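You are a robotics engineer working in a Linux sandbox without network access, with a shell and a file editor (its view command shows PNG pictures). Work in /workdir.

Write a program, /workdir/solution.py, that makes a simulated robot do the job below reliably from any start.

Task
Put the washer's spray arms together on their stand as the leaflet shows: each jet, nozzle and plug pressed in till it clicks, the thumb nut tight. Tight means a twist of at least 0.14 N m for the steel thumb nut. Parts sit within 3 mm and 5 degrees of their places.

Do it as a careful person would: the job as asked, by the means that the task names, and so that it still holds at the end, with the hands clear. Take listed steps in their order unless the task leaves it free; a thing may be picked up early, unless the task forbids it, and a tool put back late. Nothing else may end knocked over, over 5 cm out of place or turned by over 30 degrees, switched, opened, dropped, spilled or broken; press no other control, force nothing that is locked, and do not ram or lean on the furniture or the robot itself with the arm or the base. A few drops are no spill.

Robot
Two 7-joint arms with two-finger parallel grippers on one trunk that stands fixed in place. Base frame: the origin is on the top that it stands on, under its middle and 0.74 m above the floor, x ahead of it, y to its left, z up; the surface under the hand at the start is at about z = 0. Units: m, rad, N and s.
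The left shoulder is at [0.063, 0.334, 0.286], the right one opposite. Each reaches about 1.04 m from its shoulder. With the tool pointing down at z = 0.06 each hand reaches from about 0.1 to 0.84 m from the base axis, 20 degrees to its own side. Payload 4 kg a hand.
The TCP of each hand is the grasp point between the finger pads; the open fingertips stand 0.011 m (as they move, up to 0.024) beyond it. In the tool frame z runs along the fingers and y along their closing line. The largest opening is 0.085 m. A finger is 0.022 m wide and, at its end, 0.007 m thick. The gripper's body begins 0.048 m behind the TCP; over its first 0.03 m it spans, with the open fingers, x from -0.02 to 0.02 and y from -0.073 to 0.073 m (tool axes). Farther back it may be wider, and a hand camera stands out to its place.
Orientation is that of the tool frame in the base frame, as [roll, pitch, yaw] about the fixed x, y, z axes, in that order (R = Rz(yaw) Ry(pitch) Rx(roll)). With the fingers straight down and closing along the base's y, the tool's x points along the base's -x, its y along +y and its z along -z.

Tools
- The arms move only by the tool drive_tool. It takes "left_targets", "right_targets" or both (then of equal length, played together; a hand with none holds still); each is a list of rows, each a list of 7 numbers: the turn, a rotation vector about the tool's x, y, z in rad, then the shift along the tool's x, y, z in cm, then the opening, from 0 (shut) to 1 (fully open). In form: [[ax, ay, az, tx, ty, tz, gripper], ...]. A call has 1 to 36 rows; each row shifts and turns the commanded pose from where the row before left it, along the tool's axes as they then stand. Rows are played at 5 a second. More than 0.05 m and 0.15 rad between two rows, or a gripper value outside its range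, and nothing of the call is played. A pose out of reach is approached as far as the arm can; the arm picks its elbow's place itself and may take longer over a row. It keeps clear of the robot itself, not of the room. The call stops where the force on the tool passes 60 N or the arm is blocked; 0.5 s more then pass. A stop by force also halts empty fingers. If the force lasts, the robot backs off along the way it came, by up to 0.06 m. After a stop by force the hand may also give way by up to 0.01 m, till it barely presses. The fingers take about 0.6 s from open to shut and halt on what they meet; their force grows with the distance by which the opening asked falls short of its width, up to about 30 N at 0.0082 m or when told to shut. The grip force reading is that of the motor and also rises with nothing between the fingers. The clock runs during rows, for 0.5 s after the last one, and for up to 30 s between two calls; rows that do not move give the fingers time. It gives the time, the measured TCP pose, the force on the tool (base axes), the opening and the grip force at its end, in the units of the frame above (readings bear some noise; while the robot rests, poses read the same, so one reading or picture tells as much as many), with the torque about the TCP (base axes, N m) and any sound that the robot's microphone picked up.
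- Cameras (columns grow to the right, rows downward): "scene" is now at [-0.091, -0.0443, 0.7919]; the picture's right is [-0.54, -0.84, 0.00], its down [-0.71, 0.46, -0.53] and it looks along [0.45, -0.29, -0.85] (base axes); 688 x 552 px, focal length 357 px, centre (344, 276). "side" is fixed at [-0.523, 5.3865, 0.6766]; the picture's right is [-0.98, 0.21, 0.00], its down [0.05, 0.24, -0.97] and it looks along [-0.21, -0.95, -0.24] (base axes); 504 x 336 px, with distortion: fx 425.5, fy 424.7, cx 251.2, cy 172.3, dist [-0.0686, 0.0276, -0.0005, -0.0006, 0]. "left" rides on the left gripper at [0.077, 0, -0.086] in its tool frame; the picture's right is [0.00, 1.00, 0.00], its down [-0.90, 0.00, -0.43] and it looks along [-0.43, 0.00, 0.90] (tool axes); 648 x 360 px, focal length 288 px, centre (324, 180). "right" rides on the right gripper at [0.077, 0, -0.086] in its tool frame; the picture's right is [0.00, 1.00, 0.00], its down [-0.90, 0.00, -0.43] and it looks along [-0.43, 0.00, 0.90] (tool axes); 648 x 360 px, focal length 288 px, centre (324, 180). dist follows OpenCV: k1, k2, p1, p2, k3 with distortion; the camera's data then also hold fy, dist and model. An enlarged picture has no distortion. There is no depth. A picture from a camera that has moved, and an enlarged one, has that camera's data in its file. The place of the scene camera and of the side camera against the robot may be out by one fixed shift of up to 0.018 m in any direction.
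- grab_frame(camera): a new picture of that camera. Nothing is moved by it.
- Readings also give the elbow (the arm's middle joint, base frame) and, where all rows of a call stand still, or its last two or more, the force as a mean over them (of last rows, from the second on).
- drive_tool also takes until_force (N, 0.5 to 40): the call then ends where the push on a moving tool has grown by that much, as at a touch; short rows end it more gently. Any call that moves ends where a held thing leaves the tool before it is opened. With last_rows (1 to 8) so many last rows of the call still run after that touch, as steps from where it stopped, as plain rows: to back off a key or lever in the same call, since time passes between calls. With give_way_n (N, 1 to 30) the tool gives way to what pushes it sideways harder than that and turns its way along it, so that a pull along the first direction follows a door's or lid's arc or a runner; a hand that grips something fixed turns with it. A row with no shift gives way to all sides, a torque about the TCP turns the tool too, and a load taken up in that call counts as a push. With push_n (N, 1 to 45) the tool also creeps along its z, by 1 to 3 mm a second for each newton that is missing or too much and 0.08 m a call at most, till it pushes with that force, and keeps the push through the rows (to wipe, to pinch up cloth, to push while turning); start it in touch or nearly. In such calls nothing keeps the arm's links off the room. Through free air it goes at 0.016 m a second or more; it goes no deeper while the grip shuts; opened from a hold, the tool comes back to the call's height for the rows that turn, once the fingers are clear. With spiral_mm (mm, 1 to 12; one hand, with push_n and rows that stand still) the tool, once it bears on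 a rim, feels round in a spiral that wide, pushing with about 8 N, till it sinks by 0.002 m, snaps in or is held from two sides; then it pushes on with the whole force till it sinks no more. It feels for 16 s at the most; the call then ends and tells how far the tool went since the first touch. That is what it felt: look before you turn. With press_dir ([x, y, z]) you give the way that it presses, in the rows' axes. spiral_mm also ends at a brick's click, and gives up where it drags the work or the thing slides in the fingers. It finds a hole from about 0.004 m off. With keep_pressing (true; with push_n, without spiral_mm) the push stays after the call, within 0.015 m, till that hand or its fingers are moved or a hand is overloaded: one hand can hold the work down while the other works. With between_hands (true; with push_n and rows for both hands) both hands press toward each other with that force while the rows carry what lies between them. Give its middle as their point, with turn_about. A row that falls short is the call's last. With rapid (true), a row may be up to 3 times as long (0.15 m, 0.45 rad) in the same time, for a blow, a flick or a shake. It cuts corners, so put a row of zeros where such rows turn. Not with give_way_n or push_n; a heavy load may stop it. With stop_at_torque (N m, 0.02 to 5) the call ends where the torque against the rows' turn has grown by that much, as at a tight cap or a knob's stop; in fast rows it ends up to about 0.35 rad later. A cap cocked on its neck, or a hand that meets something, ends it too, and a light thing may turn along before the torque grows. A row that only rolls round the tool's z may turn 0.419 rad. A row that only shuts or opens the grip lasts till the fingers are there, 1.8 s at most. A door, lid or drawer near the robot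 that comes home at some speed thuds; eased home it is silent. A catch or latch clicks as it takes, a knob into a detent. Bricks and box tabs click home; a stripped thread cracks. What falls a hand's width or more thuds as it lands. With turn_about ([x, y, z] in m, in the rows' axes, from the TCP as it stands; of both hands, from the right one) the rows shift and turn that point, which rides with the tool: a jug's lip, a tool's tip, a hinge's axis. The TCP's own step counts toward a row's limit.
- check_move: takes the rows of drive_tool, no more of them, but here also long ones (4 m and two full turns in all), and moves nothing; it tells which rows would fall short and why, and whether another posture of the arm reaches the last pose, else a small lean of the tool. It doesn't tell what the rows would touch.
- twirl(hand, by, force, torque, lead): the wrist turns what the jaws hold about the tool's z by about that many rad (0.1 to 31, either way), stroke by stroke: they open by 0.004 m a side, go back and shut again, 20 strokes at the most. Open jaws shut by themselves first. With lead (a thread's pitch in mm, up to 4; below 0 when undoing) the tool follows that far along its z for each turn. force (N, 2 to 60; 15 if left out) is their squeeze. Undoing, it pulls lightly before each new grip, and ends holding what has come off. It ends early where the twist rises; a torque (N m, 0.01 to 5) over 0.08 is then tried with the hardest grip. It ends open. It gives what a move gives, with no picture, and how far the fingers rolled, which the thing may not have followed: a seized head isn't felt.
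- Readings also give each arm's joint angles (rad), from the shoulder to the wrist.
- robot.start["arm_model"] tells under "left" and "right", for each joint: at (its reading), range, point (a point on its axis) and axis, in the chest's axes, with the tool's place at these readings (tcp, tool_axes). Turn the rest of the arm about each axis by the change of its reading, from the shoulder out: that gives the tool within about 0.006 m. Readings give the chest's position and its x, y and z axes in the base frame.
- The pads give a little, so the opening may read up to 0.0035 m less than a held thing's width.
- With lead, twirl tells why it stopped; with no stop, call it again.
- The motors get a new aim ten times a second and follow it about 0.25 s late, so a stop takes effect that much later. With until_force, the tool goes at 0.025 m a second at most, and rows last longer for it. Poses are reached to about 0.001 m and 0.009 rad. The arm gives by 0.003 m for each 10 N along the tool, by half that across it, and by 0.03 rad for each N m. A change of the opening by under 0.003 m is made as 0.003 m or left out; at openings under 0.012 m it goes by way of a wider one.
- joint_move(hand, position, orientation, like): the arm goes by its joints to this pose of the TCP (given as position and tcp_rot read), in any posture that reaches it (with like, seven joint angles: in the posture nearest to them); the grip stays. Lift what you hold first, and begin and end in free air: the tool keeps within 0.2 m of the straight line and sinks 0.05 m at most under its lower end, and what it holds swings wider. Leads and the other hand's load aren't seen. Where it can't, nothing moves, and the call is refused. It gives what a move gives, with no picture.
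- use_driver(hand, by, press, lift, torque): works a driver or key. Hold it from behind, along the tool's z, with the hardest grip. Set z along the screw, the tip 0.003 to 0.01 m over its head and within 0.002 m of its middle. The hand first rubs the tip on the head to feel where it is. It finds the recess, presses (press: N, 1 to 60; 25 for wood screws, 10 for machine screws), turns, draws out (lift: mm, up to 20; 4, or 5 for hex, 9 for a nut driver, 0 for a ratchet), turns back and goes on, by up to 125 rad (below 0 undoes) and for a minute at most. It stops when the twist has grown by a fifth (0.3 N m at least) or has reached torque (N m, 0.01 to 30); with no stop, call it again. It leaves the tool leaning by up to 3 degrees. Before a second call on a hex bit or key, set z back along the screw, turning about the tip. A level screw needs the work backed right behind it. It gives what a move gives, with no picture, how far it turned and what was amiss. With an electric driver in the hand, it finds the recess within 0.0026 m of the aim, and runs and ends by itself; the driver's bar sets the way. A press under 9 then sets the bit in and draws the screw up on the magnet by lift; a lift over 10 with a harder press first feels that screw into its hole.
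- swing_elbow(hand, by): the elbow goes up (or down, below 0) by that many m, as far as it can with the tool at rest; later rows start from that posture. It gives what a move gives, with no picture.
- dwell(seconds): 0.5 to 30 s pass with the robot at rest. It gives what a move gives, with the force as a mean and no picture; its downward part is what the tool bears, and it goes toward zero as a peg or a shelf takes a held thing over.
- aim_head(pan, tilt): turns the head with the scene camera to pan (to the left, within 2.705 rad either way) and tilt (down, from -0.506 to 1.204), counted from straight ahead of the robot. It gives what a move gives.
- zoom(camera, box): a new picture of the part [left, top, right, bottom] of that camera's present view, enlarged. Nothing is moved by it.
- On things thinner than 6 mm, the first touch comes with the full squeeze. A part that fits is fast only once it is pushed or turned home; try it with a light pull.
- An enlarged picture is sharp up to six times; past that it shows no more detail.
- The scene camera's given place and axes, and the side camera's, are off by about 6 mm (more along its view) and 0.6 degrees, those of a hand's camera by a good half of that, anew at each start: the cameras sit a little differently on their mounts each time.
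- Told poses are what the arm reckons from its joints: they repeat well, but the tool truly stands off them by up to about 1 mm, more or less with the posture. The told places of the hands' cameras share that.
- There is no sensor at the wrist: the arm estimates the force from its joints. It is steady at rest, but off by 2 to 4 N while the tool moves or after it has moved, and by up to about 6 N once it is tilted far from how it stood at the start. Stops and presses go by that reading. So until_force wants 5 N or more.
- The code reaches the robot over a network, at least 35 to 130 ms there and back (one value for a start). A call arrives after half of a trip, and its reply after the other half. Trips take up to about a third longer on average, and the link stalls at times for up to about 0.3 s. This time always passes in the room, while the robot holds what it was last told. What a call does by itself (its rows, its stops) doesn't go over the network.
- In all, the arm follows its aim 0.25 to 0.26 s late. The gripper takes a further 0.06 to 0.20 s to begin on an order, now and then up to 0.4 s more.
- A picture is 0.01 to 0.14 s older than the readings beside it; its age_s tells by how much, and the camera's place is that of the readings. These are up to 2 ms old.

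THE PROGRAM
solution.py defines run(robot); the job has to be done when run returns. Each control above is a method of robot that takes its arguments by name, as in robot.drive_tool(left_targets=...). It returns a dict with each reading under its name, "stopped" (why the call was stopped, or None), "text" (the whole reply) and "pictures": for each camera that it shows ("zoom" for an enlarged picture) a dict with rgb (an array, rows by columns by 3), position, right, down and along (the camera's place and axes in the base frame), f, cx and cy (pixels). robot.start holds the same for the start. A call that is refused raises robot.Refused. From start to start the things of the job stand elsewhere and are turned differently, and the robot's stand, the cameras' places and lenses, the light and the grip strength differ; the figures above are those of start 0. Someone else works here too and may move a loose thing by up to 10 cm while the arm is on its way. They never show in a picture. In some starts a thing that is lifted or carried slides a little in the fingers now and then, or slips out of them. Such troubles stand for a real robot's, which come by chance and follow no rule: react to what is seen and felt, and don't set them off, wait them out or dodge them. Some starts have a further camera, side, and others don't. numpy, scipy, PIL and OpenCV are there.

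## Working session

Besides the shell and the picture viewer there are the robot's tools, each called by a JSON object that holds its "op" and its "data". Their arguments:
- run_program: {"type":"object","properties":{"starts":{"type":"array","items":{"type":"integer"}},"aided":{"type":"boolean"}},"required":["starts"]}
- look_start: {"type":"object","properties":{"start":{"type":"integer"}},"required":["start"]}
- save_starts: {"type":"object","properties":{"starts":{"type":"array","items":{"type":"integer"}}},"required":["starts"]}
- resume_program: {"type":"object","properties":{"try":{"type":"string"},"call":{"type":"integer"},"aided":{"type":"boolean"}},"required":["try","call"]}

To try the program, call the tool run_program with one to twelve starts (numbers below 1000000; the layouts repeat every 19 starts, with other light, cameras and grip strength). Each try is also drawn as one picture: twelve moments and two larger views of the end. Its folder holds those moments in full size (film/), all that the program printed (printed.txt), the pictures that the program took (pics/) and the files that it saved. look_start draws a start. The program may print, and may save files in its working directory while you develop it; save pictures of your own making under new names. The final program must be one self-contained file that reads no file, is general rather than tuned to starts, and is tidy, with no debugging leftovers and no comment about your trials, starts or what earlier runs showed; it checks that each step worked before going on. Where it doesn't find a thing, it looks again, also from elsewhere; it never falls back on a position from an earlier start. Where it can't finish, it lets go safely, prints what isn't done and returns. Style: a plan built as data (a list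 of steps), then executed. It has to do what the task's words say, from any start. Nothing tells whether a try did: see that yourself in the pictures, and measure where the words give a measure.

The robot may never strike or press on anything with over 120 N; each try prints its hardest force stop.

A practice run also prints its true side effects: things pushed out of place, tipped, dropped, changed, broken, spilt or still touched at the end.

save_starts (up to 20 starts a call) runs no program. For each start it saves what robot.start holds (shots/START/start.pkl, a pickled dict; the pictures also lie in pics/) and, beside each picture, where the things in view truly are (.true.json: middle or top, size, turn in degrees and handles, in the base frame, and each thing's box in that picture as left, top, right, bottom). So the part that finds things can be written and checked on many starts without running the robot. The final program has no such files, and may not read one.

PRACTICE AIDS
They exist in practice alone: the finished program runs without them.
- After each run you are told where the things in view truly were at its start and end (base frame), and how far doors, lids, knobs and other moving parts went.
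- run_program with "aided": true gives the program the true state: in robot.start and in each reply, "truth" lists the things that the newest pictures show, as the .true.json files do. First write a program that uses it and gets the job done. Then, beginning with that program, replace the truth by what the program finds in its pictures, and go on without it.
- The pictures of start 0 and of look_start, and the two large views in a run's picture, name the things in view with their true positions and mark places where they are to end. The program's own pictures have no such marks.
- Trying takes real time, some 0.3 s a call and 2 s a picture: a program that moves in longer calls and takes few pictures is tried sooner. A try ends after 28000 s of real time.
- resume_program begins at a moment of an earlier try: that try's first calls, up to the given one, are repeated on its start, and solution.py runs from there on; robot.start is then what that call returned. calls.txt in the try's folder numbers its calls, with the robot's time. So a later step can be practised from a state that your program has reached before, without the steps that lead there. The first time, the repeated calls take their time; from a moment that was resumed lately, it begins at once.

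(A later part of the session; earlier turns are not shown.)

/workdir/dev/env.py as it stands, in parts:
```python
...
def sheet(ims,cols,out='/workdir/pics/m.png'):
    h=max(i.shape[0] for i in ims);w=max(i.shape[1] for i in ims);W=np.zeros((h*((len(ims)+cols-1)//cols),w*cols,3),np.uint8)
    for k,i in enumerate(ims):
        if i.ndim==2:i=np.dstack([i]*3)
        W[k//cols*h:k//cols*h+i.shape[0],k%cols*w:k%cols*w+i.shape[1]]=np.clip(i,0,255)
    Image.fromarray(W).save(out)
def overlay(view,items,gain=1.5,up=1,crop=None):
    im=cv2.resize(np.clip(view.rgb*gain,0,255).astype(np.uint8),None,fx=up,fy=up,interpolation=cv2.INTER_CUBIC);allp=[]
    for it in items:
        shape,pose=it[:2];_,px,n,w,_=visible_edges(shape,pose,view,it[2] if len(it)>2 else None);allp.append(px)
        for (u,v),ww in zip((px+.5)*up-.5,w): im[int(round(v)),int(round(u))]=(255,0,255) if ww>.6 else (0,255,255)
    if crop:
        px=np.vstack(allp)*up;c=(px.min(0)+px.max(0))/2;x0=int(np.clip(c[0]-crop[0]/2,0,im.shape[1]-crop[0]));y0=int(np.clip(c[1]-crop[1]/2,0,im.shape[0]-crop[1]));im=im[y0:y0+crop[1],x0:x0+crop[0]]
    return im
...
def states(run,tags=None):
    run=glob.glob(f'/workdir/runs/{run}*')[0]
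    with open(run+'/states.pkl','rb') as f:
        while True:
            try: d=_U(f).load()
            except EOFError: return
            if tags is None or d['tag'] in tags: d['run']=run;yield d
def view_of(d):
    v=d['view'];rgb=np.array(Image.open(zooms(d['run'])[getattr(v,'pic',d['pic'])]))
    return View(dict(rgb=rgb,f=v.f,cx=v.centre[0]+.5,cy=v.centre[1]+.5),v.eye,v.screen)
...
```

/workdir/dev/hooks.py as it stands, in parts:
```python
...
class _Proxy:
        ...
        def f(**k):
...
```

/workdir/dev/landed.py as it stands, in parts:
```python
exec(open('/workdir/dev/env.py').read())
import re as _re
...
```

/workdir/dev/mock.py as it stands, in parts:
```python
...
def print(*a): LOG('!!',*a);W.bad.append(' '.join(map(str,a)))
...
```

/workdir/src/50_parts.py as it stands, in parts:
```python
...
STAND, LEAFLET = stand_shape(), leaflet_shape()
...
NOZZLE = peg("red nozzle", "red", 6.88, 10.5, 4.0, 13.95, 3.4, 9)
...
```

{"op": "run_program", "data": {"starts": [43,44,45,46,47,48,49,50,51,52,53,54]}}

```text
start 43: the program ran to its end; ended at 1865 s after 1064 calls; force stops 0; side effects: none; picture: runs/057_start43/film.png
truly, at the start (base frame, m): bearing ring middle [0.177, 0.149, 0.005], turned -132.0 degrees; wide wash arm middle [0.392, 0.104, 0.012], turned -2.0 degrees; spacer sleeve middle [0.388, -0.657, 0.011], turned -137.0 degrees; narrow rinse arm middle [0.432, -0.307, 0.008], turned -79.0 degrees; brass bush middle [0.503, -0.529, 0.004], turned -82.0 degrees; steel thumb nut middle [0.133, -0.138, 0.008], turned -38.0 degrees; red rinse nozzle middle [0.475, -0.44, 0.007], turned -85.0 degrees; red rinse nozzle middle [0.22, -0.204, 0.007], turned -136.0 degrees; red rinse nozzle middle [0.234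, -0.303, 0.007], turned -169.0 degrees; blue wash jet middle [0.16, -0.05, 0.009], turned 16.0 degrees; blue wash jet middle [0.495, 0.052, 0.009], turned 98.0 degrees; blue wash jet middle [0.095, 0.125, 0.009], turned 39.0 degrees; blue wash jet middle [0.554, 0.254, 0.009], turned -18.0 degrees; orange wash jet middle [0.383, 0.317, 0.009], turned 167.0 degrees; orange wash jet middle [0.21, -0.014, 0.009], turned -66.0 degrees; black end plug middle [0.407, -0.11, 0.015], turned 0.0 degrees
truly, at the end (base frame, m): wide wash arm middle [0.374, -0.149, 0.046], turned -90.0 degrees; spacer sleeve middle [0.374, -0.15, 0.069], turned -137.0 degrees; narrow rinse arm middle [0.373, -0.149, 0.088], turned -90.0 degrees; brass bush middle [0.375, -0.15, 0.1], turned -82.0 degrees; steel thumb nut middle [0.374, -0.15, 0.112], turned -38.0 degrees; red rinse nozzle middle [0.267, -0.149, 0.099], turned 39.0 degrees; red rinse nozzle middle [0.431, -0.15, 0.099], turned -89.0 degrees; red rinse nozzle middle [0.315, -0.149, 0.099], turned 66.0 degrees; red rinse nozzle middle [0.479, -0.15, 0.099], turned 83.0 degrees; blue wash jet middle [0.375, -0.059, 0.055], turned -34.0 degrees; blue wash jet middle [0.375, -0.094, 0.055], turned 90.0 degrees; blue wash jet middle [0.374, -0.239, 0.054], turned -155.0 degrees; blue wash jet middle [0.374, -0.204, 0.055], turned -2.0 degrees; orange wash jet middle [0.374, -0.271, 0.054], turned 69.0 degrees; orange wash jet middle [0.375, -0.028, 0.055], turned -29.0 degrees; black end plug middle [0.375, 0.005, 0.054], turned 3.0 degrees
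#28 counts [1, 1, 1, 1, 1, 2, 2, 2, 4, 4] 2
#1063 The spray arms are put together.

start 44: the program ran to its end; ended at 1776 s after 1103 calls; force stops 0; side effects: none; picture: runs/057_start44/film.png
truly, at the start (base frame, m): bearing ring middle [0.524, -0.351, 0.005], turned -170.0 degrees; wide wash arm middle [0.384, -0.2, 0.012], turned 0.0 degrees; spacer sleeve middle [0.279, -0.63, 0.011], turned -14.0 degrees; narrow rinse arm middle [0.094, -0.512, 0.008], turned 145.0 degrees; brass bush middle [0.38, -0.891, 0.004], turned 20.0 degrees; steel thumb nut middle [0.503, -0.543, 0.008], turned 21.0 degrees; red rinse nozzle middle [0.344, -0.408, 0.013], turned 12.0 degrees; red rinse nozzle middle [0.34, -0.632, 0.007], turned 89.0 degrees; red rinse nozzle middle [0.424, -0.551, 0.013], turned 67.0 degrees; red rinse nozzle middle [0.435, -0.625, 0.007], turned -21.0 degrees; blue wash jet middle [0.181, -0.18, 0.009], turned -156.0 degrees; blue wash jet middle [0.419, -0.416, 0.015], turned 90.0 degrees; blue wash jet middle [0.33, 0.023, 0.009], turned -152.0 degrees; blue wash jet middle [0.579, -0.015, 0.009], turned 25.0 degrees; orange wash jet middle [0.427, -0.28, 0.009], turned 36.0 degrees; orange wash jet middle [0.628, -0.093, 0.009], turned -51.0 degrees
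truly, at the end (base frame, m): bearing ring middle [0.374, -0.451, 0.029], turned -168.0 degrees; wide wash arm middle [0.375, -0.45, 0.046], turned -90.0 degrees; spacer sleeve middle [0.374, -0.45, 0.069], turned -14.0 degrees; narrow rinse arm middle [0.374, -0.449, 0.088], turned -90.0 degrees; brass bush middle [0.374, -0.45, 0.1], turned 19.0 degrees; steel thumb nut middle [0.374, -0.45, 0.112], turned 21.0 degrees; red rinse nozzle middle [0.48, -0.449, 0.099], turned 154.0 degrees; red rinse nozzle middle [0.315, -0.45, 0.1], turned 59.0 degrees; red rinse nozzle middle [0.432, -0.449, 0.099], turned -3.0 degrees; red rinse nozzle middle [0.268, -0.45, 0.099], turned -64.0 degrees; blue wash jet middle [0.374, -0.395, 0.055], turned 151.0 degrees; blue wash jet middle [0.375, -0.54, 0.055], turned 48.0 degrees; blue wash jet middle [0.374, -0.36, 0.054], turned 89.0 degrees; blue wash jet middle [0.374, -0.505, 0.055], turned 0.0 degrees; orange wash jet middle [0.375, -0.572, 0.055], turned 29.0 degrees; orange wash jet middle [0.374, -0.328, 0.055], turned -1.0 degrees
#27 counts [1, 1, 1, 1, 1, 1, 2, 2, 4, 4] 2
#118 fit the wash arm: the fingers met something by the wash arm
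#151 fit the wash arm: the wash arm does not go in
#235 fit the blue jet: the blue jet has keeled over
#296 fit the blue jet: the blue jet does not show in its place
#1100 The spray arms are put together.

start 45: the program ran to its end; ended at 1749 s after 1034 calls; force stops 0; side effects: none; picture: runs/057_start45/film.png
truly, at the start (base frame, m): bearing ring middle [0.416, 0.279, 0.005], turned -101.0 degrees; wide wash arm middle [0.358, 0.145, 0.012], turned 0.0 degrees; narrow rinse arm middle [0.161, -0.128, 0.008], turned 176.0 degrees; brass bush middle [0.305, -0.289, 0.004], turned -151.0 degrees; steel thumb nut middle [0.533, -0.536, 0.008], turned 26.0 degrees; red rinse nozzle middle [0.376, -0.161, 0.013], turned -177.0 degrees; red rinse nozzle middle [0.218, -0.266, 0.007], turned -121.0 degrees; red rinse nozzle middle [0.319, -0.162, 0.013], turned -140.0 degrees; red rinse nozzle middle [0.355, -0.105, 0.013], turned -112.0 degrees; blue wash jet middle [0.272, 0.404, 0.009], turned -79.0 degrees; blue wash jet middle [0.483, 0.203, 0.009], turned -65.0 degrees; blue wash jet middle [0.326, -0.051, 0.015], turned 51.0 degrees; blue wash jet middle [0.324, 0.075, 0.009], turned -81.0 degrees; orange wash jet middle [0.074, 0.128, 0.009], turned 135.0 degrees; orange wash jet middle [0.533, 0.262, 0.009], turned 4.0 degrees; black end plug middle [0.151, 0.268, 0.009], turned -177.0 degrees
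truly, at the end (base frame, m): bearing ring middle [0.323, -0.1, 0.029], turned -109.0 degrees; wide wash arm middle [0.324, -0.099, 0.046], turned -90.0 degrees; spacer sleeve middle [0.324, -0.1, 0.069], turned 137.0 degrees; narrow rinse arm middle [0.324, -0.1, 0.088], turned -90.0 degrees; brass bush middle [0.324, -0.1, 0.1], turned -151.0 degrees; steel thumb nut middle [0.324, -0.1, 0.112], turned 28.0 degrees; red rinse nozzle middle [0.218, -0.1, 0.099], turned 72.0 degrees; red rinse nozzle middle [0.43, -0.099, 0.099], turned 59.0 degrees; red rinse nozzle middle [0.382, -0.099, 0.099], turned -154.0 degrees; red rinse nozzle middle [0.266, -0.1, 0.099], turned 27.0 degrees; blue wash jet middle [0.325, -0.189, 0.054], turned -62.0 degrees; blue wash jet middle [0.324, -0.009, 0.055], turned 172.0 degrees; blue wash jet middle [0.324, -0.154, 0.055], turned 34.0 degrees; blue wash jet middle [0.324, -0.044, 0.055], turned 102.0 degrees; orange wash jet middle [0.325, -0.221, 0.055], turned 134.0 degrees; orange wash jet middle [0.323, 0.023, 0.055], turned 16.0 degrees
#29 counts [1, 1, 1, 1, 1, 1, 2, 2, 4, 4] 2
#1031 The spray arms are put together.

start 46: the program ran to its end; ended at 1627 s after 1041 calls; force stops 0; side effects: none; picture: runs/057_start46/film.png
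truly, at the start (base frame, m): bearing ring middle [0.524, 0.063, 0.005], turned 32.0 degrees; wide wash arm middle [0.127, 0.101, 0.012], turned 96.0 degrees; spacer sleeve middle [0.405, -0.294, 0.011], turned 136.0 degrees; narrow rinse arm middle [0.286, -0.173, 0.008], turned 70.0 degrees; brass bush middle [0.301, -0.497, 0.004], turned -7.0 degrees; steel thumb nut middle [0.484, -0.288, 0.008], turned 12.0 degrees; red rinse nozzle middle [0.517, -0.235, 0.007], turned -78.0 degrees; red rinse nozzle middle [0.464, -0.346, 0.007], turned 36.0 degrees; red rinse nozzle middle [0.491, -0.161, 0.007], turned -99.0 degrees; red rinse nozzle middle [0.551, -0.154, 0.007], turned -60.0 degrees; blue wash jet middle [0.368, 0.218, 0.009], turned -2.0 degrees; blue wash jet middle [0.238, 0.48, 0.009], turned -53.0 degrees; blue wash jet middle [0.485, 0.187, 0.009], turned 41.0 degrees; blue wash jet middle [0.305, 0.259, 0.009], turned -20.0 degrees; orange wash jet middle [0.588, 0.405, 0.009], turned -122.0 degrees; black end plug middle [0.51, 0.326, 0.009], turned 128.0 degrees
truly, at the end (base frame, m): bearing ring middle [0.374, -0.001, 0.029], turned 32.0 degrees; wide wash arm middle [0.374, 0.001, 0.046], turned 90.0 degrees; spacer sleeve middle [0.374, 0.0, 0.069], turned 136.0 degrees; narrow rinse arm middle [0.373, 0.0, 0.088], turned 90.0 degrees; brass bush middle [0.374, 0.0, 0.1], turned -8.0 degrees; steel thumb nut middle [0.374, 0.0, 0.112], turned 12.0 degrees; red rinse nozzle middle [0.431, 0.0, 0.099], turned -106.0 degrees; red rinse nozzle middle [0.267, 0.001, 0.099], turned 64.0 degrees; red rinse nozzle middle [0.315, 0.0, 0.099], turned -121.0 degrees; red rinse nozzle middle [0.479, 0.0, 0.099], turned -62.0 degrees; blue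 wash jet middle [0.375, 0.091, 0.055], turned 118.0 degrees; blue wash jet middle [0.374, -0.089, 0.055], turned -61.0 degrees; blue wash jet middle [0.374, 0.056, 0.056], turned 34.0 degrees; blue wash jet middle [0.374, -0.054, 0.055], turned -30.0 degrees; orange wash jet middle [0.374, 0.123, 0.055], turned -87.0 degrees; orange wash jet middle [0.374, -0.121, 0.055], turned -103.0 degrees
#26 counts [1, 1, 1, 1, 1, 1, 2, 2, 4, 4] 2
#1041 The spray arms are put together.

start 47: the program ran to its end; ended at 1682 s after 1029 calls; force stops 0; side effects: none; picture: runs/057_start47/film.png
truly, at the start (base frame, m): bearing ring middle [0.49, 0.454, 0.005], turned -167.0 degrees; wide wash arm middle [0.294, 0.366, 0.012], turned -6.0 degrees; spacer sleeve middle [0.327, -0.302, 0.011], turned 110.0 degrees; narrow rinse arm middle [0.187, 0.053, 0.008], turned 29.0 degrees; brass bush middle [0.458, -0.127, 0.004], turned -89.0 degrees; steel thumb nut middle [0.467, -0.241, 0.008], turned 26.0 degrees; red rinse nozzle middle [0.353, -0.083, 0.007], turned 75.0 degrees; red rinse nozzle middle [0.345, -0.035, 0.007], turned 83.0 degrees; red rinse nozzle middle [0.111, -0.101, 0.007], turned -59.0 degrees; red rinse nozzle middle [0.377, -0.343, 0.007], turned -68.0 degrees; blue wash jet middle [0.343, 0.598, 0.009], turned -95.0 degrees; blue wash jet middle [0.542, 0.31, 0.009], turned -58.0 degrees; orange wash jet middle [0.52, 0.362, 0.009], turned -44.0 degrees; orange wash jet middle [0.445, 0.6, 0.009], turned 68.0 degrees; black end plug middle [0.383, 0.636, 0.009], turned 117.0 degrees; black end plug middle [0.341, 0.223, 0.015], turned 110.0 degrees
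truly, at the end (base frame, m): bearing ring middle [0.374, 0.149, 0.029], turned -92.0 degrees; wide wash arm middle [0.375, 0.15, 0.046], turned -90.0 degrees; spacer sleeve middle [0.374, 0.15, 0.069], turned 109.0 degrees; narrow rinse arm middle [0.373, 0.15, 0.088], turned 90.0 degrees; brass bush middle [0.374, 0.149, 0.1], turned -89.0 degrees; steel thumb nut middle [0.374, 0.15, 0.112], turned 26.0 degrees; red rinse nozzle middle [0.315, 0.15, 0.099], turned 59.0 degrees; red rinse nozzle middle [0.431, 0.149, 0.099], turned 88.0 degrees; red rinse nozzle middle [0.267, 0.15, 0.099], turned -50.0 degrees; blue wash jet middle [0.375, 0.24, 0.055], turned -86.0 degrees; blue wash jet middle [0.375, 0.06, 0.055], turned 92.0 degrees; blue wash jet middle [0.374, 0.095, 0.055], turned -150.0 degrees; blue wash jet middle [0.375, 0.205, 0.055], turned 76.0 degrees; orange wash jet middle [0.374, 0.028, 0.055], turned -104.0 degrees; orange wash jet middle [0.375, 0.272, 0.054], turned 75.0 degrees; black end plug middle [0.374, -0.004, 0.054], turned 91.0 degrees
#32 counts [1, 1, 1, 1, 1, 1, 2, 2, 4, 4] 2
#113 fit the blue jet: the left arm was stopped: stopped (left hand): the held thing left the tool; the commanded pose is now the measured one
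#114 the blue jet has slipped from the fingers
#178 fit the blue jet: the left arm was stopped: stopped (left hand): the held thing left the tool; the commanded pose is now the measured one
#179 the blue jet has slipped from the fingers
#520 fit the black end plug: the left arm was stopped: stopped (left hand): the held thing left the tool; the commanded pose is now the measured one
#521 the black end plug has slipped from the fingers
#1028 The spray arms are put together.

start 48: the program ran to its end; ended at 1771 s after 1058 calls; force stops 0; side effects: none; picture: runs/057_start48/film.png
truly, at the start (base frame, m): bearing ring middle [0.42, 0.073, 0.005], turned 164.0 degrees; wide wash arm middle [0.334, 0.15, 0.012], turned 0.0 degrees; spacer sleeve middle [0.296, -0.33, 0.011], turned 79.0 degrees; narrow rinse arm middle [0.026, -0.177, 0.008], turned 92.0 degrees; brass bush middle [0.441, -0.272, 0.004], turned -166.0 degrees; steel thumb nut middle [0.241, -0.284, 0.008], turned -84.0 degrees; red rinse nozzle middle [0.332, -0.132, 0.013], turned -173.0 degrees; red rinse nozzle middle [0.328, -0.572, 0.007], turned 12.0 degrees; red rinse nozzle middle [0.488, -0.406, 0.007], turned 22.0 degrees; blue wash jet middle [0.41, 0.396, 0.009], turned -103.0 degrees; blue wash jet middle [0.335, 0.091, 0.009], turned -64.0 degrees; blue wash jet middle [0.425, 0.345, 0.009], turned 30.0 degrees; blue wash jet middle [0.299, -0.081, 0.014], turned 105.0 degrees; orange wash jet middle [0.16, 0.043, 0.009], turned 3.0 degrees; orange wash jet middle [0.331, 0.374, 0.009], turned 165.0 degrees; black end plug middle [0.48, 0.21, 0.009], turned 111.0 degrees
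truly, at the end (base frame, m): bearing ring middle [0.324, -0.1, 0.029], turned 119.0 degrees; wide wash arm middle [0.324, -0.099, 0.046], turned -90.0 degrees; spacer sleeve middle [0.324, -0.1, 0.069], turned 79.0 degrees; narrow rinse arm middle [0.323, -0.099, 0.088], turned 90.0 degrees; brass bush middle [0.324, -0.1, 0.1], turned -166.0 degrees; steel thumb nut middle [0.324, -0.1, 0.112], turned -84.0 degrees; red rinse nozzle middle [0.381, -0.099, 0.099], turned -126.0 degrees; red rinse nozzle middle [0.265, -0.099, 0.099], turned -27.0 degrees; red rinse nozzle middle [0.429, -0.099, 0.099], turned 12.0 degrees; red rinse nozzle middle [0.217, -0.1, 0.099], turned -18.0 degrees; blue wash jet middle [0.324, -0.189, 0.056], turned 138.0 degrees; blue wash jet middle [0.324, -0.009, 0.055], turned -1.0 degrees; blue wash jet middle [0.324, -0.154, 0.055], turned 1.0 degrees; blue wash jet middle [0.324, -0.044, 0.055], turned 11.0 degrees; orange wash jet middle [0.324, 0.022, 0.055], turned 29.0 degrees; orange wash jet middle [0.324, -0.221, 0.055], turned 42.0 degrees
#29 counts [1, 1, 1, 1, 1, 1, 2, 2, 4, 4] 2
#1057 The spray arms are put together.

start 49: the program ran to its end; ended at 1628 s after 1021 calls; force stops 0; side effects: none; picture: runs/057_start49/film.png
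truly, at the start (base frame, m): bearing ring middle [0.427, 0.165, 0.005], turned 24.0 degrees; wide wash arm middle [0.534, 0.065, 0.012], turned -92.0 degrees; spacer sleeve middle [0.416, -0.223, 0.011], turned -178.0 degrees; narrow rinse arm middle [0.588, -0.304, 0.008], turned 97.0 degrees; brass bush middle [0.361, -0.48, 0.004], turned -67.0 degrees; steel thumb nut middle [0.183, -0.145, 0.008], turned -6.0 degrees; red rinse nozzle middle [0.454, -0.104, 0.013], turned 106.0 degrees; red rinse nozzle middle [0.439, -0.388, 0.007], turned 140.0 degrees; red rinse nozzle middle [0.1, -0.268, 0.007], turned 165.0 degrees; red rinse nozzle middle [0.362, -0.084, 0.013], turned -166.0 degrees; blue wash jet middle [0.232, 0.072, 0.009], turned -15.0 degrees; blue wash jet middle [0.616, 0.4, 0.009], turned -152.0 degrees; blue wash jet middle [0.401, 0.49, 0.009], turned 167.0 degrees; blue wash jet middle [0.354, 0.549, 0.009], turned 143.0 degrees; orange wash jet middle [0.296, 0.254, 0.009], turned 56.0 degrees; orange wash jet middle [0.08, 0.194, 0.009], turned -18.0 degrees
truly, at the end (base frame, m): bearing ring middle [0.375, 0.0, 0.029], turned 41.0 degrees; wide wash arm middle [0.375, 0.0, 0.046], turned 90.0 degrees; spacer sleeve middle [0.374, 0.0, 0.069], turned -178.0 degrees; narrow rinse arm middle [0.373, 0.0, 0.088], turned 90.0 degrees; brass bush middle [0.374, -0.001, 0.1], turned 18.0 degrees; steel thumb nut middle [0.374, 0.0, 0.112], turned 0.0 degrees; red rinse nozzle middle [0.315, 0.0, 0.099], turned 89.0 degrees; red rinse nozzle middle [0.479, -0.001, 0.099], turned -89.0 degrees; red rinse nozzle middle [0.267, 0.001, 0.099], turned 12.0 degrees; red rinse nozzle middle [0.431, -0.001, 0.099], turned -170.0 degrees; blue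 wash jet middle [0.374, -0.09, 0.055], turned -77.0 degrees; blue wash jet middle [0.374, -0.055, 0.055], turned -149.0 degrees; blue wash jet middle [0.375, 0.09, 0.055], turned 91.0 degrees; blue wash jet middle [0.375, 0.055, 0.055], turned 73.0 degrees; orange wash jet middle [0.375, 0.122, 0.055], turned 155.0 degrees; orange wash jet middle [0.374, -0.122, 0.055], turned 153.0 degrees
#51 counts [1, 1, 1, 1, 1, 1, 2, 2, 4, 4] 2
#955 fit the brass bush: the right arm was stopped: stopped (right hand): the held thing left the tool; the commanded pose is now the measured one
#956 the brass bush has slipped from the fingers
#1020 The spray arms are put together.

start 50: the program ran to its end; ended at 1687 s after 1029 calls; force stops 0; side effects: none; picture: runs/057_start50/film.png
truly, at the start (base frame, m): bearing ring middle [0.487, 0.357, 0.005], turned -132.0 degrees; wide wash arm middle [0.244, 0.168, 0.012], turned -3.0 degrees; spacer sleeve middle [0.373, -0.294, 0.011], turned -155.0 degrees; narrow rinse arm middle [0.17, -0.573, 0.008], turned -74.0 degrees; brass bush middle [0.488, -0.482, 0.004], turned 64.0 degrees; steel thumb nut middle [0.152, -0.383, 0.008], turned -169.0 degrees; red rinse nozzle middle [0.188, -0.266, 0.007], turned -53.0 degrees; red rinse nozzle middle [0.307, -0.334, 0.007], turned -115.0 degrees; red rinse nozzle middle [0.346, -0.406, 0.007], turned -61.0 degrees; red rinse nozzle middle [0.363, -0.213, 0.013], turned 130.0 degrees; blue wash jet middle [0.457, 0.22, 0.009], turned 57.0 degrees; blue wash jet middle [0.418, 0.288, 0.009], turned 91.0 degrees; blue wash jet middle [0.417, 0.095, 0.009], turned -67.0 degrees; blue wash jet middle [0.102, -0.055, 0.009], turned -22.0 degrees; orange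 wash jet middle [0.284, 0.367, 0.009], turned -83.0 degrees; orange wash jet middle [0.366, -0.112, 0.015], turned 87.0 degrees
truly, at the end (base frame, m): bearing ring middle [0.324, -0.1, 0.029], turned 31.0 degrees; wide wash arm middle [0.324, -0.099, 0.046], turned -90.0 degrees; spacer sleeve middle [0.324, -0.1, 0.069], turned -167.0 degrees; narrow rinse arm middle [0.323, -0.099, 0.088], turned -90.0 degrees; brass bush middle [0.325, -0.1, 0.1], turned 63.0 degrees; steel thumb nut middle [0.324, -0.1, 0.112], turned -169.0 degrees; red rinse nozzle middle [0.429, -0.099, 0.099], turned 65.0 degrees; red rinse nozzle middle [0.217, -0.099, 0.099], turned 93.0 degrees; red rinse nozzle middle [0.265, -0.099, 0.099], turned -104.0 degrees; red rinse nozzle middle [0.381, -0.099, 0.099], turned -135.0 degrees; blue wash jet middle [0.325, -0.154, 0.055], turned 0.0 degrees; blue wash jet middle [0.324, -0.044, 0.055], turned 51.0 degrees; blue wash jet middle [0.323, -0.01, 0.055], turned 2.0 degrees; blue wash jet middle [0.325, -0.189, 0.054], turned 106.0 degrees; orange wash jet middle [0.325, -0.221, 0.054], turned -59.0 degrees; orange wash jet middle [0.323, 0.022, 0.055], turned 44.0 degrees
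#25 counts [1, 1, 1, 1, 1, 1, 2, 2, 4, 4] 2
#1029 The spray arms are put together.

start 51: the program ran to its end; ended at 1942 s after 1147 calls; force stops 0; side effects: none; picture: runs/057_start51/film.png
truly, at the start (base frame, m): bearing ring middle [0.54, 0.055, 0.005], turned 102.0 degrees; wide wash arm middle [0.262, -0.023, 0.012], turned 176.0 degrees; spacer sleeve middle [0.413, -0.66, 0.011], turned -74.0 degrees; narrow rinse arm middle [0.425, -0.517, 0.008], turned -89.0 degrees; brass bush middle [0.354, -0.43, 0.004], turned -122.0 degrees; steel thumb nut middle [0.163, -0.383, 0.008], turned -49.0 degrees; red rinse nozzle middle [0.198, -0.67, 0.007], turned -54.0 degrees; red rinse nozzle middle [0.195, -0.292, 0.007], turned 162.0 degrees; red rinse nozzle middle [0.256, -0.341, 0.007], turned -175.0 degrees; blue wash jet middle [0.222, -0.107, 0.009], turned -38.0 degrees; blue wash jet middle [0.499, 0.232, 0.009], turned 127.0 degrees; blue wash jet middle [0.249, 0.216, 0.009], turned -73.0 degrees; blue wash jet middle [0.173, -0.229, 0.009], turned 119.0 degrees; orange wash jet middle [0.169, 0.135, 0.009], turned 40.0 degrees; orange wash jet middle [0.516, -0.105, 0.009], turned 102.0 degrees; black end plug middle [0.54, -0.005, 0.009], turned -157.0 degrees
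truly, at the end (base frame, m): bearing ring middle [0.373, -0.25, 0.029], turned -92.0 degrees; wide wash arm middle [0.373, -0.25, 0.046], turned -90.0 degrees; spacer sleeve middle [0.375, -0.25, 0.069], turned -29.0 degrees; narrow rinse arm middle [0.373, -0.249, 0.088], turned -90.0 degrees; brass bush middle [0.373, -0.25, 0.1], turned -166.0 degrees; steel thumb nut middle [0.374, -0.25, 0.112], turned -47.0 degrees; red rinse nozzle middle [0.479, -0.249, 0.099], turned 26.0 degrees; red rinse nozzle middle [0.268, -0.249, 0.099], turned -42.0 degrees; red rinse nozzle middle [0.315, -0.249, 0.099], turned 28.0 degrees; red rinse nozzle middle [0.431, -0.249, 0.099], turned -63.0 degrees; blue wash jet middle [0.373, -0.34, 0.055], turned -94.0 degrees; blue wash jet middle [0.373, -0.195, 0.055], turned 121.0 degrees; blue wash jet middle [0.373, -0.305, 0.055], turned -152.0 degrees; blue wash jet middle [0.373, -0.16, 0.055], turned 74.0 degrees; orange wash jet middle [0.373, -0.372, 0.055], turned 109.0 degrees; orange wash jet middle [0.374, -0.128, 0.055], turned 74.0 degrees
#33 counts [1, 1, 1, 1, 1, 1, 2, 2, 4, 4] 2
#608 fit the black end plug: the left arm was stopped: stopped (left hand): the held thing left the tool; the commanded pose is now the measured one
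#609 the black end plug has slipped from the fingers
#755 fit the red nozzle: the red nozzle does not show in its place
#781 fit the red nozzle: the right arm was stopped: stopped (right hand): the held thing left the tool; the commanded pose is now the measured one
#782 the red nozzle has slipped from the fingers
#796 fit the red nozzle: the right arm was stopped: stopped (right hand): the held thing left the tool; the commanded pose is now the measured one
#797 the red nozzle has slipped from the fingers
#803 fit the red nozzle: the red nozzle does not show in its place
#806 fit the red nozzle: the red nozzle does not show in its place
#821 fit the red nozzle: the red nozzle does not show in its place
#1147 The spray arms are put together.

start 52: the program ran to its end; ended at 1651 s after 1002 calls; force stops 0; side effects: none; picture: runs/057_start52/film.png
truly, at the start (base frame, m): bearing ring middle [0.486, 0.083, 0.005], turned -167.0 degrees; wide wash arm middle [0.4, -0.105, 0.012], turned 0.0 degrees; spacer sleeve middle [0.365, -0.877, 0.011], turned 169.0 degrees; narrow rinse arm middle [0.486, -0.631, 0.008], turned -94.0 degrees; brass bush middle [0.431, -0.747, 0.004], turned -26.0 degrees; red rinse nozzle middle [0.359, -0.392, 0.013], turned -91.0 degrees; red rinse nozzle middle [0.436, -0.725, 0.007], turned 69.0 degrees; red rinse nozzle middle [0.599, -0.74, 0.007], turned 11.0 degrees; blue wash jet middle [0.174, 0.049, 0.009], turned 145.0 degrees; blue wash jet middle [0.229, -0.292, 0.009], turned 87.0 degrees; blue wash jet middle [0.148, 0.116, 0.009], turned -150.0 degrees; blue wash jet middle [0.061, -0.064, 0.009], turned 90.0 degrees; orange wash jet middle [0.397, -0.156, 0.009], turned -74.0 degrees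; orange wash jet middle [0.347, 0.101, 0.009], turned -39.0 degrees; black end plug middle [0.052, -0.249, 0.009], turned -83.0 degrees; black end plug middle [0.461, -0.165, 0.009], turned -148.0 degrees
truly, at the end (base frame, m): bearing ring middle [0.375, -0.35, 0.029], turned -167.0 degrees; wide wash arm middle [0.374, -0.349, 0.046], turned -90.0 degrees; spacer sleeve middle [0.375, -0.35, 0.069], turned 169.0 degrees; narrow rinse arm middle [0.373, -0.349, 0.088], turned -90.0 degrees; brass bush middle [0.374, -0.35, 0.1], turned -26.0 degrees; steel thumb nut middle [0.374, -0.35, 0.112], turned -103.0 degrees; red rinse nozzle middle [0.315, -0.349, 0.099], turned 78.0 degrees; red rinse nozzle middle [0.479, -0.349, 0.099], turned 10.0 degrees; red rinse nozzle middle [0.267, -0.349, 0.099], turned -64.0 degrees; red rinse nozzle middle [0.431, -0.349, 0.099], turned 13.0 degrees; blue wash jet middle [0.374, -0.404, 0.055], turned -106.0 degrees; blue wash jet middle [0.375, -0.259, 0.054], turned 160.0 degrees; blue wash jet middle [0.375, -0.294, 0.055], turned 89.0 degrees; blue wash jet middle [0.374, -0.439, 0.055], turned 126.0 degrees; orange wash jet middle [0.375, -0.227, 0.054], turned 15.0 degrees; orange wash jet middle [0.374, -0.471, 0.055], turned -27.0 degrees
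#27 counts [1, 1, 1, 1, 1, 1, 2, 2, 4, 4] 2
#999 The spray arms are put together.

start 53: the program ran to its end; ended at 1596 s after 983 calls; force stops 0; side effects: none; picture: runs/057_start53/film.png
truly, at the start (base frame, m): bearing ring middle [0.598, 0.272, 0.005], turned -51.0 degrees; wide wash arm middle [0.277, 0.205, 0.012], turned 5.0 degrees; spacer sleeve middle [0.544, -0.303, 0.011], turned 86.0 degrees; narrow rinse arm middle [0.361, -0.3, 0.008], turned -93.0 degrees; brass bush middle [0.167, -0.313, 0.004], turned 34.0 degrees; steel thumb nut middle [0.248, -0.505, 0.008], turned -79.0 degrees; red rinse nozzle middle [0.408, -0.459, 0.007], turned -78.0 degrees; red rinse nozzle middle [0.154, -0.131, 0.007], turned -56.0 degrees; red rinse nozzle middle [0.242, -0.211, 0.007], turned -25.0 degrees; red rinse nozzle middle [0.54, -0.18, 0.007], turned -156.0 degrees; blue wash jet middle [0.501, 0.28, 0.009], turned -165.0 degrees; blue wash jet middle [0.424, 0.037, 0.015], turned 23.0 degrees; blue wash jet middle [0.339, -0.004, 0.015], turned 8.0 degrees; blue wash jet middle [0.527, -0.022, 0.009], turned 175.0 degrees; orange wash jet middle [0.142, 0.29, 0.009], turned 178.0 degrees; orange wash jet middle [0.487, 0.211, 0.009], turned -34.0 degrees
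truly, at the end (base frame, m): bearing ring middle [0.375, -0.05, 0.029], turned -78.0 degrees; wide wash arm middle [0.374, -0.05, 0.046], turned 90.0 degrees; spacer sleeve middle [0.374, -0.05, 0.069], turned 86.0 degrees; narrow rinse arm middle [0.373, -0.05, 0.088], turned -90.0 degrees; brass bush middle [0.374, -0.05, 0.1], turned 35.0 degrees; steel thumb nut middle [0.374, -0.05, 0.112], turned -125.0 degrees; red rinse nozzle middle [0.431, -0.05, 0.099], turned -107.0 degrees; red rinse nozzle middle [0.479, -0.05, 0.099], turned 55.0 degrees; red rinse nozzle middle [0.315, -0.05, 0.099], turned -139.0 degrees; red rinse nozzle middle [0.267, -0.05, 0.099], turned 138.0 degrees; blue wash jet middle [0.374, -0.14, 0.055], turned 118.0 degrees; blue wash jet middle [0.374, -0.105, 0.055], turned -152.0 degrees; blue wash jet middle [0.374, 0.005, 0.055], turned -16.0 degrees; blue wash jet middle [0.375, 0.04, 0.055], turned 135.0 degrees; orange wash jet middle [0.375, 0.072, 0.055], turned 164.0 degrees; orange wash jet middle [0.374, -0.172, 0.055], turned -29.0 degrees
#29 counts [1, 1, 1, 1, 1, 1, 2, 2, 4, 4] 2
#983 The spray arms are put together.

start 54: the program ran to its end; ended at 3321 s after 1396 calls; force stops 0; side effects: none; picture: runs/057_start54/film.png
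truly, at the start (base frame, m): bearing ring middle [0.109, 0.235, 0.005], turned -45.0 degrees; wide wash arm middle [0.172, -0.111, 0.012], turned 83.0 degrees; spacer sleeve middle [0.542, -0.199, 0.011], turned -29.0 degrees; narrow rinse arm middle [0.269, -0.374, 0.008], turned -115.0 degrees; brass bush middle [0.379, -0.524, 0.004], turned 14.0 degrees; steel thumb nut middle [0.593, -0.486, 0.008], turned -99.0 degrees; red rinse nozzle middle [0.436, -0.348, 0.007], turned 110.0 degrees; red rinse nozzle middle [0.423, -0.284, 0.013], turned 12.0 degrees; red rinse nozzle middle [0.549, -0.282, 0.007], turned -1.0 degrees; red rinse nozzle middle [0.481, -0.393, 0.007], turned -113.0 degrees; blue wash jet middle [0.416, 0.323, 0.009], turned -68.0 degrees; blue wash jet middle [0.147, 0.093, 0.009], turned 125.0 degrees; blue wash jet middle [0.671, 0.124, 0.009], turned 68.0 degrees; blue wash jet middle [0.521, -0.04, 0.009], turned 134.0 degrees; orange wash jet middle [0.336, -0.227, 0.015], turned -12.0 degrees; orange wash jet middle [0.431, 0.125, 0.009], turned 105.0 degrees
truly, at the end (base frame, m): wide wash arm middle [0.374, -0.15, 0.046], turned 90.0 degrees; spacer sleeve middle [0.374, -0.15, 0.069], turned -29.0 degrees; narrow rinse arm middle [0.374, -0.15, 0.088], turned -90.0 degrees; brass bush middle [0.379, -0.524, 0.004], turned 14.0 degrees; steel thumb nut middle [0.593, -0.486, 0.008], turned -99.0 degrees; red rinse nozzle middle [0.479, -0.15, 0.099], turned -98.0 degrees; red rinse nozzle middle [0.432, -0.15, 0.099], turned -34.0 degrees; red rinse nozzle middle [0.584, -0.265, 0.007], turned -8.0 degrees; red rinse nozzle middle [0.315, -0.15, 0.099], turned -59.0 degrees; blue wash jet middle [0.374, -0.061, 0.055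], turned -103.0 degrees; blue wash jet middle [0.375, -0.24, 0.054], turned 151.0 degrees; blue wash jet middle [0.375, -0.205, 0.055], turned 167.0 degrees; blue wash jet middle [0.374, -0.095, 0.055], turned 96.0 degrees; orange wash jet middle [0.375, -0.272, 0.054], turned 63.0 degrees; orange wash jet middle [0.374, -0.028, 0.055], turned 73.0 degrees; black end plug middle [0.375, -0.305, 0.055], turned -75.0 degrees
#28 counts [1, 1, 1, 1, 1, 1, 2, 2, 4, 4] 2
#801 fit the red nozzle: the fingers did not close on the red nozzle
#820 fit the red nozzle: the right arm was stopped: stopped (right hand): the held thing left the tool; the commanded pose is now the measured one
#821 the red nozzle has slipped from the fingers
#853 fit the red nozzle: the right arm was stopped: stopped (right hand): the held thing left the tool; the commanded pose is now the measured one
#854 the red nozzle has slipped from the fingers
#939 fit the red nozzle: the fingers did not close on the red nozzle
#950 fit the red nozzle: the fingers did not close on the red nozzle
#1002 fit the red nozzle: the fingers did not close on the red nozzle
#1012 fit the red nozzle: the fingers did not close on the red nozzle
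#1045 fit the red nozzle: the fingers did not close on the red nozzle
#1061 fit the red nozzle: the fingers did not close on the red nozzle
#1091 fit the red nozzle: there is no way to take the red nozzle
#1147 fit the red nozzle: the fingers did not close on the red nozzle
#1173 fit the red nozzle: the fingers did not close on the red nozzle
#1257 fit the red nozzle: there is no way to take the red nozzle
#1332 fit the red nozzle: no red nozzle is to be seen
#1391 fit the red nozzle: no red nozzle is to be seen
#1393 Not done: fit the red nozzle; fit the brass bush; fit the thumb nut
```

```bash
cd /workdir; awk -F'[# ]' '$2>785 && $2<1100' runs/057_start54*/log.txt | grep -v 'survey pic.*boards 2 $' | grep -v '390. \|berths\|hold pic\|seat pic\|bear' | cut -c1-165 | head -120
```

```text
#786 1058s >> drive_tool {} ['heard: snap']
#786 1058s  felt 1.1
#787 1059s STEP fit the red nozzle (106, 0, 96) real 1800 cpu 155
#792 1078s  travel left True [ 524.9 -279.2   59.9] yaw -1 lean 52 0.5s
#794 1078s   survey pic 100 0.7s loose 4 boards 2 ['m0.86 [ 3.2  0.1 -0.4] ']
#798 1083s  feel short 1.4 F [ 2.3 -1.5  2.6] w 26.1
#801 1086s !! fit the red nozzle: the fingers did not close on the red nozzle
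#805 1088s   survey pic 101 0.6s loose 4 boards 2 []
#810 1111s  travel right True [ 439.7 -367.4   59.9] yaw 111 lean 52 0.1s
#812 1111s   survey pic 102 0.5s loose 4 boards 2 ['m0.88 [1.6 1.8 0.3] ']
#816 1116s  feel short 0.4 F [-1.8  0.3  2.6] w 26.1
#818 1118s  gripped red nozzle 0.90 cost 0.41 w 13.9
#820 1125s >> joint_move {'hand': 'right', 'position': [0.4836921847514952, -0.13359219744509127, 0.27534870267407974], 'like': [0.6788301871966523, 0.79375551036147
#820 1125s !! fit the red nozzle: the right arm was stopped: stopped (right hand): the held thing left the tool; the commanded pose is now the measured one
#821 1126s !! the red nozzle has slipped from the fingers
#821 1126s  search red nozzle 2 [ 0.5 -0.2  0.2]
#822 1131s  travel right True [ 451.5 -351.5  256.6] yaw 135 lean 15 0.1s
#826 1146s  travel right True [ 504.5 -252.4   62.6] yaw 131 lean 15 0.1s
#828 1146s   survey pic 105 0.8s loose 4 boards 2 ['m0.91 [0.4 0.7 0.4] ']
#832 1152s  feel short 0.7 F [-1.3  1.5  2.5] w 26.1
#834 1154s  gripped red nozzle 0.27 cost 0.22 w 13.6
#836 1159s  travel right True [506.1  43.   57.8] yaw 120 lean 15 0.2s
#838 1161s  feel short 0.5 F [1.2 1.3 1.6] w 13.6
#840 1163s  laid down [130.  200.    6.9]
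#843 1179s  travel right True [494.9  62.4  59.9] yaw -60 lean 52 0.3s
#845 1179s   survey pic 106 0.7s loose 4 boards 2 ['m0.90 [0.5 0.8 0.1] ']
#849 1184s  feel short 1.1 F [1.  0.3 2.9] w 26.4
#851 1186s  gripped red nozzle 0.90 cost 0.03 w 13.6
#853 1190s >> joint_move {'hand': 'right', 'position': [0.4892004085437751, -0.10074238797580504, 0.1572642337820477], 'like': [0.5712303122657733, 0.930795258325624
#853 1190s !! fit the red nozzle: the right arm was stopped: stopped (right hand): the held thing left the tool; the commanded pose is now the measured one
#854 1191s !! the red nozzle has slipped from the fingers
#854 1191s  search red nozzle 2 [ 0.5 -0.1  0.1]
#855 1194s  travel right True [ 427.1 -100.   256.6] yaw -0 lean 15 0.1s
#860 1230s  travel right True [ 523.3 -208.4   58.3] yaw 38 lean 58 1.5s
#862 1230s   survey pic 109 0.7s loose 4 boards 2 ['m0.82 [1.6 1.8 0.2] ']
#866 1236s  feel short 1.1 F [-2.3 -1.3  2.6] w 26.1
#868 1238s  gripped red nozzle 1.02 cost 1.25 w 13.9
#868 1238s REFUSED joint_move it found no way there; nothing moved
#868 1238s REFUSED joint_move it found no way there; nothing moved
#870 1250s REFUSED joint_move it found no way there; nothing moved
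#875 1270s  travel right True [ 487.2 -136.7  137. ] yaw 60 lean -32 0.8s
#879 1279s  travel left True [ 292.3 -143.8  146.8] yaw 75 lean -40 0.4s
#896 1290s  sound -3.7741747126498844 [-3.5  1.6  2.9]
#906 1297s  depth 4.9 of 4.9
#906 1297s  lowered height 4.1
#911 1304s  travel right True [ 479.  -151.   164.2] yaw 60 lean 0 0.2s
#913 1304s   seated pic 113 sup 0.91 seen 0.98 size -1.3 height 4.2 tilt 0.6 
#923 1312s >> drive_tool {} ['heard: snap']
#923 1312s  felt -0.2
#925 1314s STEP fit the red nozzle (-106, 0, 96) real 2166 cpu 196
#930 1361s  travel left True [ 553.4 -276.2   58.8] yaw -5 lean 56 0.6s
#932 1361s   survey pic 114 0.7s loose 3 boards 2 ['m0.79 [ 2.   3.6 -0.3] ']
#936 1375s  feel short 0.7 F [1.8 1.6 2.4] w 34.8
#939 1379s !! fit the red nozzle: the fingers did not close on the red nozzle
#943 1411s   survey pic 115 1.0s loose 3 boards 2 ['m0.75 [ 4.5 -1.7  0.1] ']
#947 1447s  feel short 1.2 F [ 3.7 -0.6  1.4] w 34.8
#950 1450s !! fit the red nozzle: the fingers did not close on the red nozzle
#953 1481s   survey pic 116 0.4s loose 2 boards 2 []
#953 1481s  search red nozzle 1 [ 0.6 -0.3  0. ]
#954 1486s  travel left True [ 427.1 -200.   256.6] yaw -0 lean 15 0.1s
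#957 1516s  travel left True [ 522.3 -286.    49.1] yaw -4 lean 56 0.1s
#959 1516s   survey pic 119 0.5s loose 2 boards 2 []
#959 1516s  search red nozzle 1 [ 0.6 -0.3  0. ]
#960 1520s  travel left True [ 427.1 -200.   256.6] yaw -0 lean 15 0.1s
#965 1564s  travel right True [ 552.2 -279.7   69.9] yaw -120 lean -23 0.1s
#970 1591s  feel short 1.1 F [-0.3  0.8  2.5] w 0.0
#971 1598s  feel short 1.4 F [-1.4  1.7  1.2] w 0.0
#973 1600s  swept red nozzle [-0.  -0.1  0. ] [ 561.  -264.6   28.4] yaw -120 lean -23
#973 1600s  search red nozzle 1 [ 0.6 -0.3  0. ]
#974 1605s  travel right True [ 551.5 -248.5  256.6] yaw -135 lean 15 0.1s
#977 1614s  travel right True [ 600.  -327.1  256.6] yaw -90 lean 15 0.1s
#980 1618s  travel right True [ 600.  -127.1  256.6] yaw -90 lean 15 0.1s
#987 1659s  travel left True [ 523.7 -243.4   49.1] yaw 1 lean 56 0.5s
#989 1659s   survey pic 129 0.5s loose 2 boards 2 []
#989 1659s  search red nozzle 1 [ 0.6 -0.2  0. ]
#991 1665s  travel left True [ 427.1 -200.   256.6] yaw -0 lean 15 0.2s
#994 1689s  travel left True [ 559.7 -242.9   60.6] yaw 1 lean 47 0.1s
#999 1706s  feel short 0.6 F [ 2.9 -0.3  1. ] w 34.8
#1002 1709s !! fit the red nozzle: the fingers did not close on the red nozzle
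#1004 1750s  travel left True [ 560.7 -242.9   61.3] yaw -179 lean -43 0.2s
#1006 1750s   survey pic 133 0.6s loose 3 boards 2 ['m0.48 [-4.   0.3  2.5] ']
#1009 1763s  feel short 1.2 F [ 2.5 -0.5  2.2] w 34.8
#1012 1766s !! fit the red nozzle: the fingers did not close on the red nozzle
#1014 1806s  travel left True [ 529.6 -242.5   62. ] yaw 0 lean 39 0.3s
#1016 1806s   survey pic 134 0.9s loose 2 boards 2 []
#1016 1806s  search red nozzle 1 [ 0.6 -0.2  0. ]
#1017 1810s  travel left True [ 427.1 -200.   256.6] yaw -0 lean 15 0.2s
#1026 1860s  travel right True [ 561.  -243.5   61.3] yaw 180 lean -43 1.7s
#1028 1860s   survey pic 137 0.4s loose 2 boards 2 []
#1028 1860s  search red nozzle 1 [ 0.6 -0.2  0. ]
#1031 1872s  travel right True [ 427.1 -400.   256.6] yaw -0 lean 15 0.1s
#1037 1913s  travel left True [ 558.6 -242.7   58.8] yaw -1 lean 56 0.6s
#1042 1936s  feel short 0.5 F [2.7 1.  1.9] w 34.8
#1045 1940s !! fit the red nozzle: the fingers did not close on the red nozzle
#1046 1970s  travel left True [ 527.3 -242.1   56.1] yaw -1 lean 47 0.0s
#1048 1970s   survey pic 141 0.6s loose 2 boards 2 []
#1048 1970s  search red nozzle 1 [ 0.6 -0.2  0. ]
#1049 1975s  travel left True [ 427.1 -200.   256.6] yaw -0 lean 15 0.1s
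#1053 2006s  travel left True [ 559.4 -244.9   58.8] yaw -2 lean 56 0.2s
#1058 2030s  feel short 0.7 F [ 2.7 -0.1  2.3] w 34.8
#1061 2034s !! fit the red nozzle: the fingers did not close on the red nozzle
#1066 2081s  travel right True [ 552.1 -235.3   69.9] yaw -120 lean -23 0.1s
#1068 2081s   survey pic 145 0.5s loose 2 boards 2 []
#1068 2081s  search red nozzle 1 [ 0.6 -0.2  0. ]
#1069 2087s  travel right True [ 427.1 -400.   256.6] yaw -0 lean 15 0.1s
#1075 2124s  travel left True [ 527.4 -251.8   56.1] yaw -2 lean 47 0.5s
#1077 2124s   survey pic 148 0.5s loose 1 boards 2 []
#1077 2124s  search red nozzle 1 [ 0.6 -0.2  0. ]
#1078 2128s  travel left True [ 427.1 -200.   256.6] yaw -0 lean 15 0.1s
#1083 2170s  travel right True [ 547.4 -257.8   61.2] yaw -120 lean -41 0.1s
#1085 2170s  search red nozzle 1 [ 0.6 -0.2  0. ]
#1086 2176s  travel right True [ 427.1 -400.   256.6] yaw -0 lean 15 0.1s
#1089 2210s  travel right True [ 551.6 -242.8   69.9] yaw 60 lean 23 0.1s
#1091 2210s !! fit the red nozzle: there is no way to take the red nozzle
#1091 2210s  search red nozzle 2 None
#1092 2243s  travel right True [ 437.9 -537.6  316.6] yaw 68 lean 15 0.1s
#1095 2252s  travel right True [379.8  46.2 316.6] yaw 113 lean 15 0.1s
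#1098 2258s  travel right True [263.1 279.5 316.6] yaw 113 lean 15 0.1s
```

```bash
cd /workdir && cat > /tmp/d9.py <<'E'
exec(open('dev/env.py').read())
ims=[];want=(100,101,114,115,116,117,119,133,134)
for d in states('057_start54',('survey',)):
    v=d['view'];pic=getattr(v,'pic',d['pic'])
    if pic in want:
        view=view_of(d);b=d['bench'];f=d['focus']
        items=[(NOZZLE.shape,f.pose)] if f else []
        im=overlay(view,items+[(LEAFLET,b.stand*b.leaflet)],gain=1.2);im=cv2.resize(im,(528,int(528*im.shape[0]/im.shape[1])))
        cv2.putText(im,str(pic),(5,20),0,.6,(0,255,0),2);ims.append(im)
        print(pic,f and (f.middle*1000,f.axis),'leaflet',(b.stand*b.leaflet).p*1000,math.degrees((b.stand*b.leaflet).yaw))
sheet(ims,3)
E
python3 /tmp/d9.py
```

```text
100 (array([ 540.237, -279.367,    6.582]), array([-1.   ,  0.01 ,  0.001])) leaflet [ 577.823 -149.685    0.   ] 0.14116869180452188
101 (array([ 543.413, -279.305,    6.145]), array([-1.   ,  0.008,  0.002])) leaflet [ 577.823 -149.685    0.   ] 0.14116869180452188
114 (array([ 571.269, -273.777,    6.682]), array([0.346, 0.938, 0.001])) leaflet [ 577.823 -149.685    0.   ] 0.14116869180452188
115 (array([ 573.224, -270.213,    6.431]), array([ 0.328,  0.945, -0.   ])) leaflet [ 577.823 -149.685    0.   ] 0.14116869180452188
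116 (array([ 577.772, -271.948,    6.568]), array([0.065, 0.998, 0.001])) leaflet [ 577.823 -149.685    0.   ] 0.14116869180452188
117 None leaflet [ 577.823 -149.685    0.   ] 0.14116869180452188
119 (array([ 578.652, -285.378,    6.81 ]), array([0.069, 0.998, 0.001])) leaflet [ 577.823 -149.685    0.   ] 0.14116869180452188
133 (array([ 576.927, -238.14 ,    6.77 ]), array([-0.015,  1.   , -0.   ])) leaflet [ 577.823 -149.685    0.   ] 0.14116869180452188
134 (array([ 572.95 , -237.856,    9.269]), array([-0.004,  1.   ,  0.   ])) leaflet [ 577.823 -149.685    0.   ] 0.14116869180452188
```

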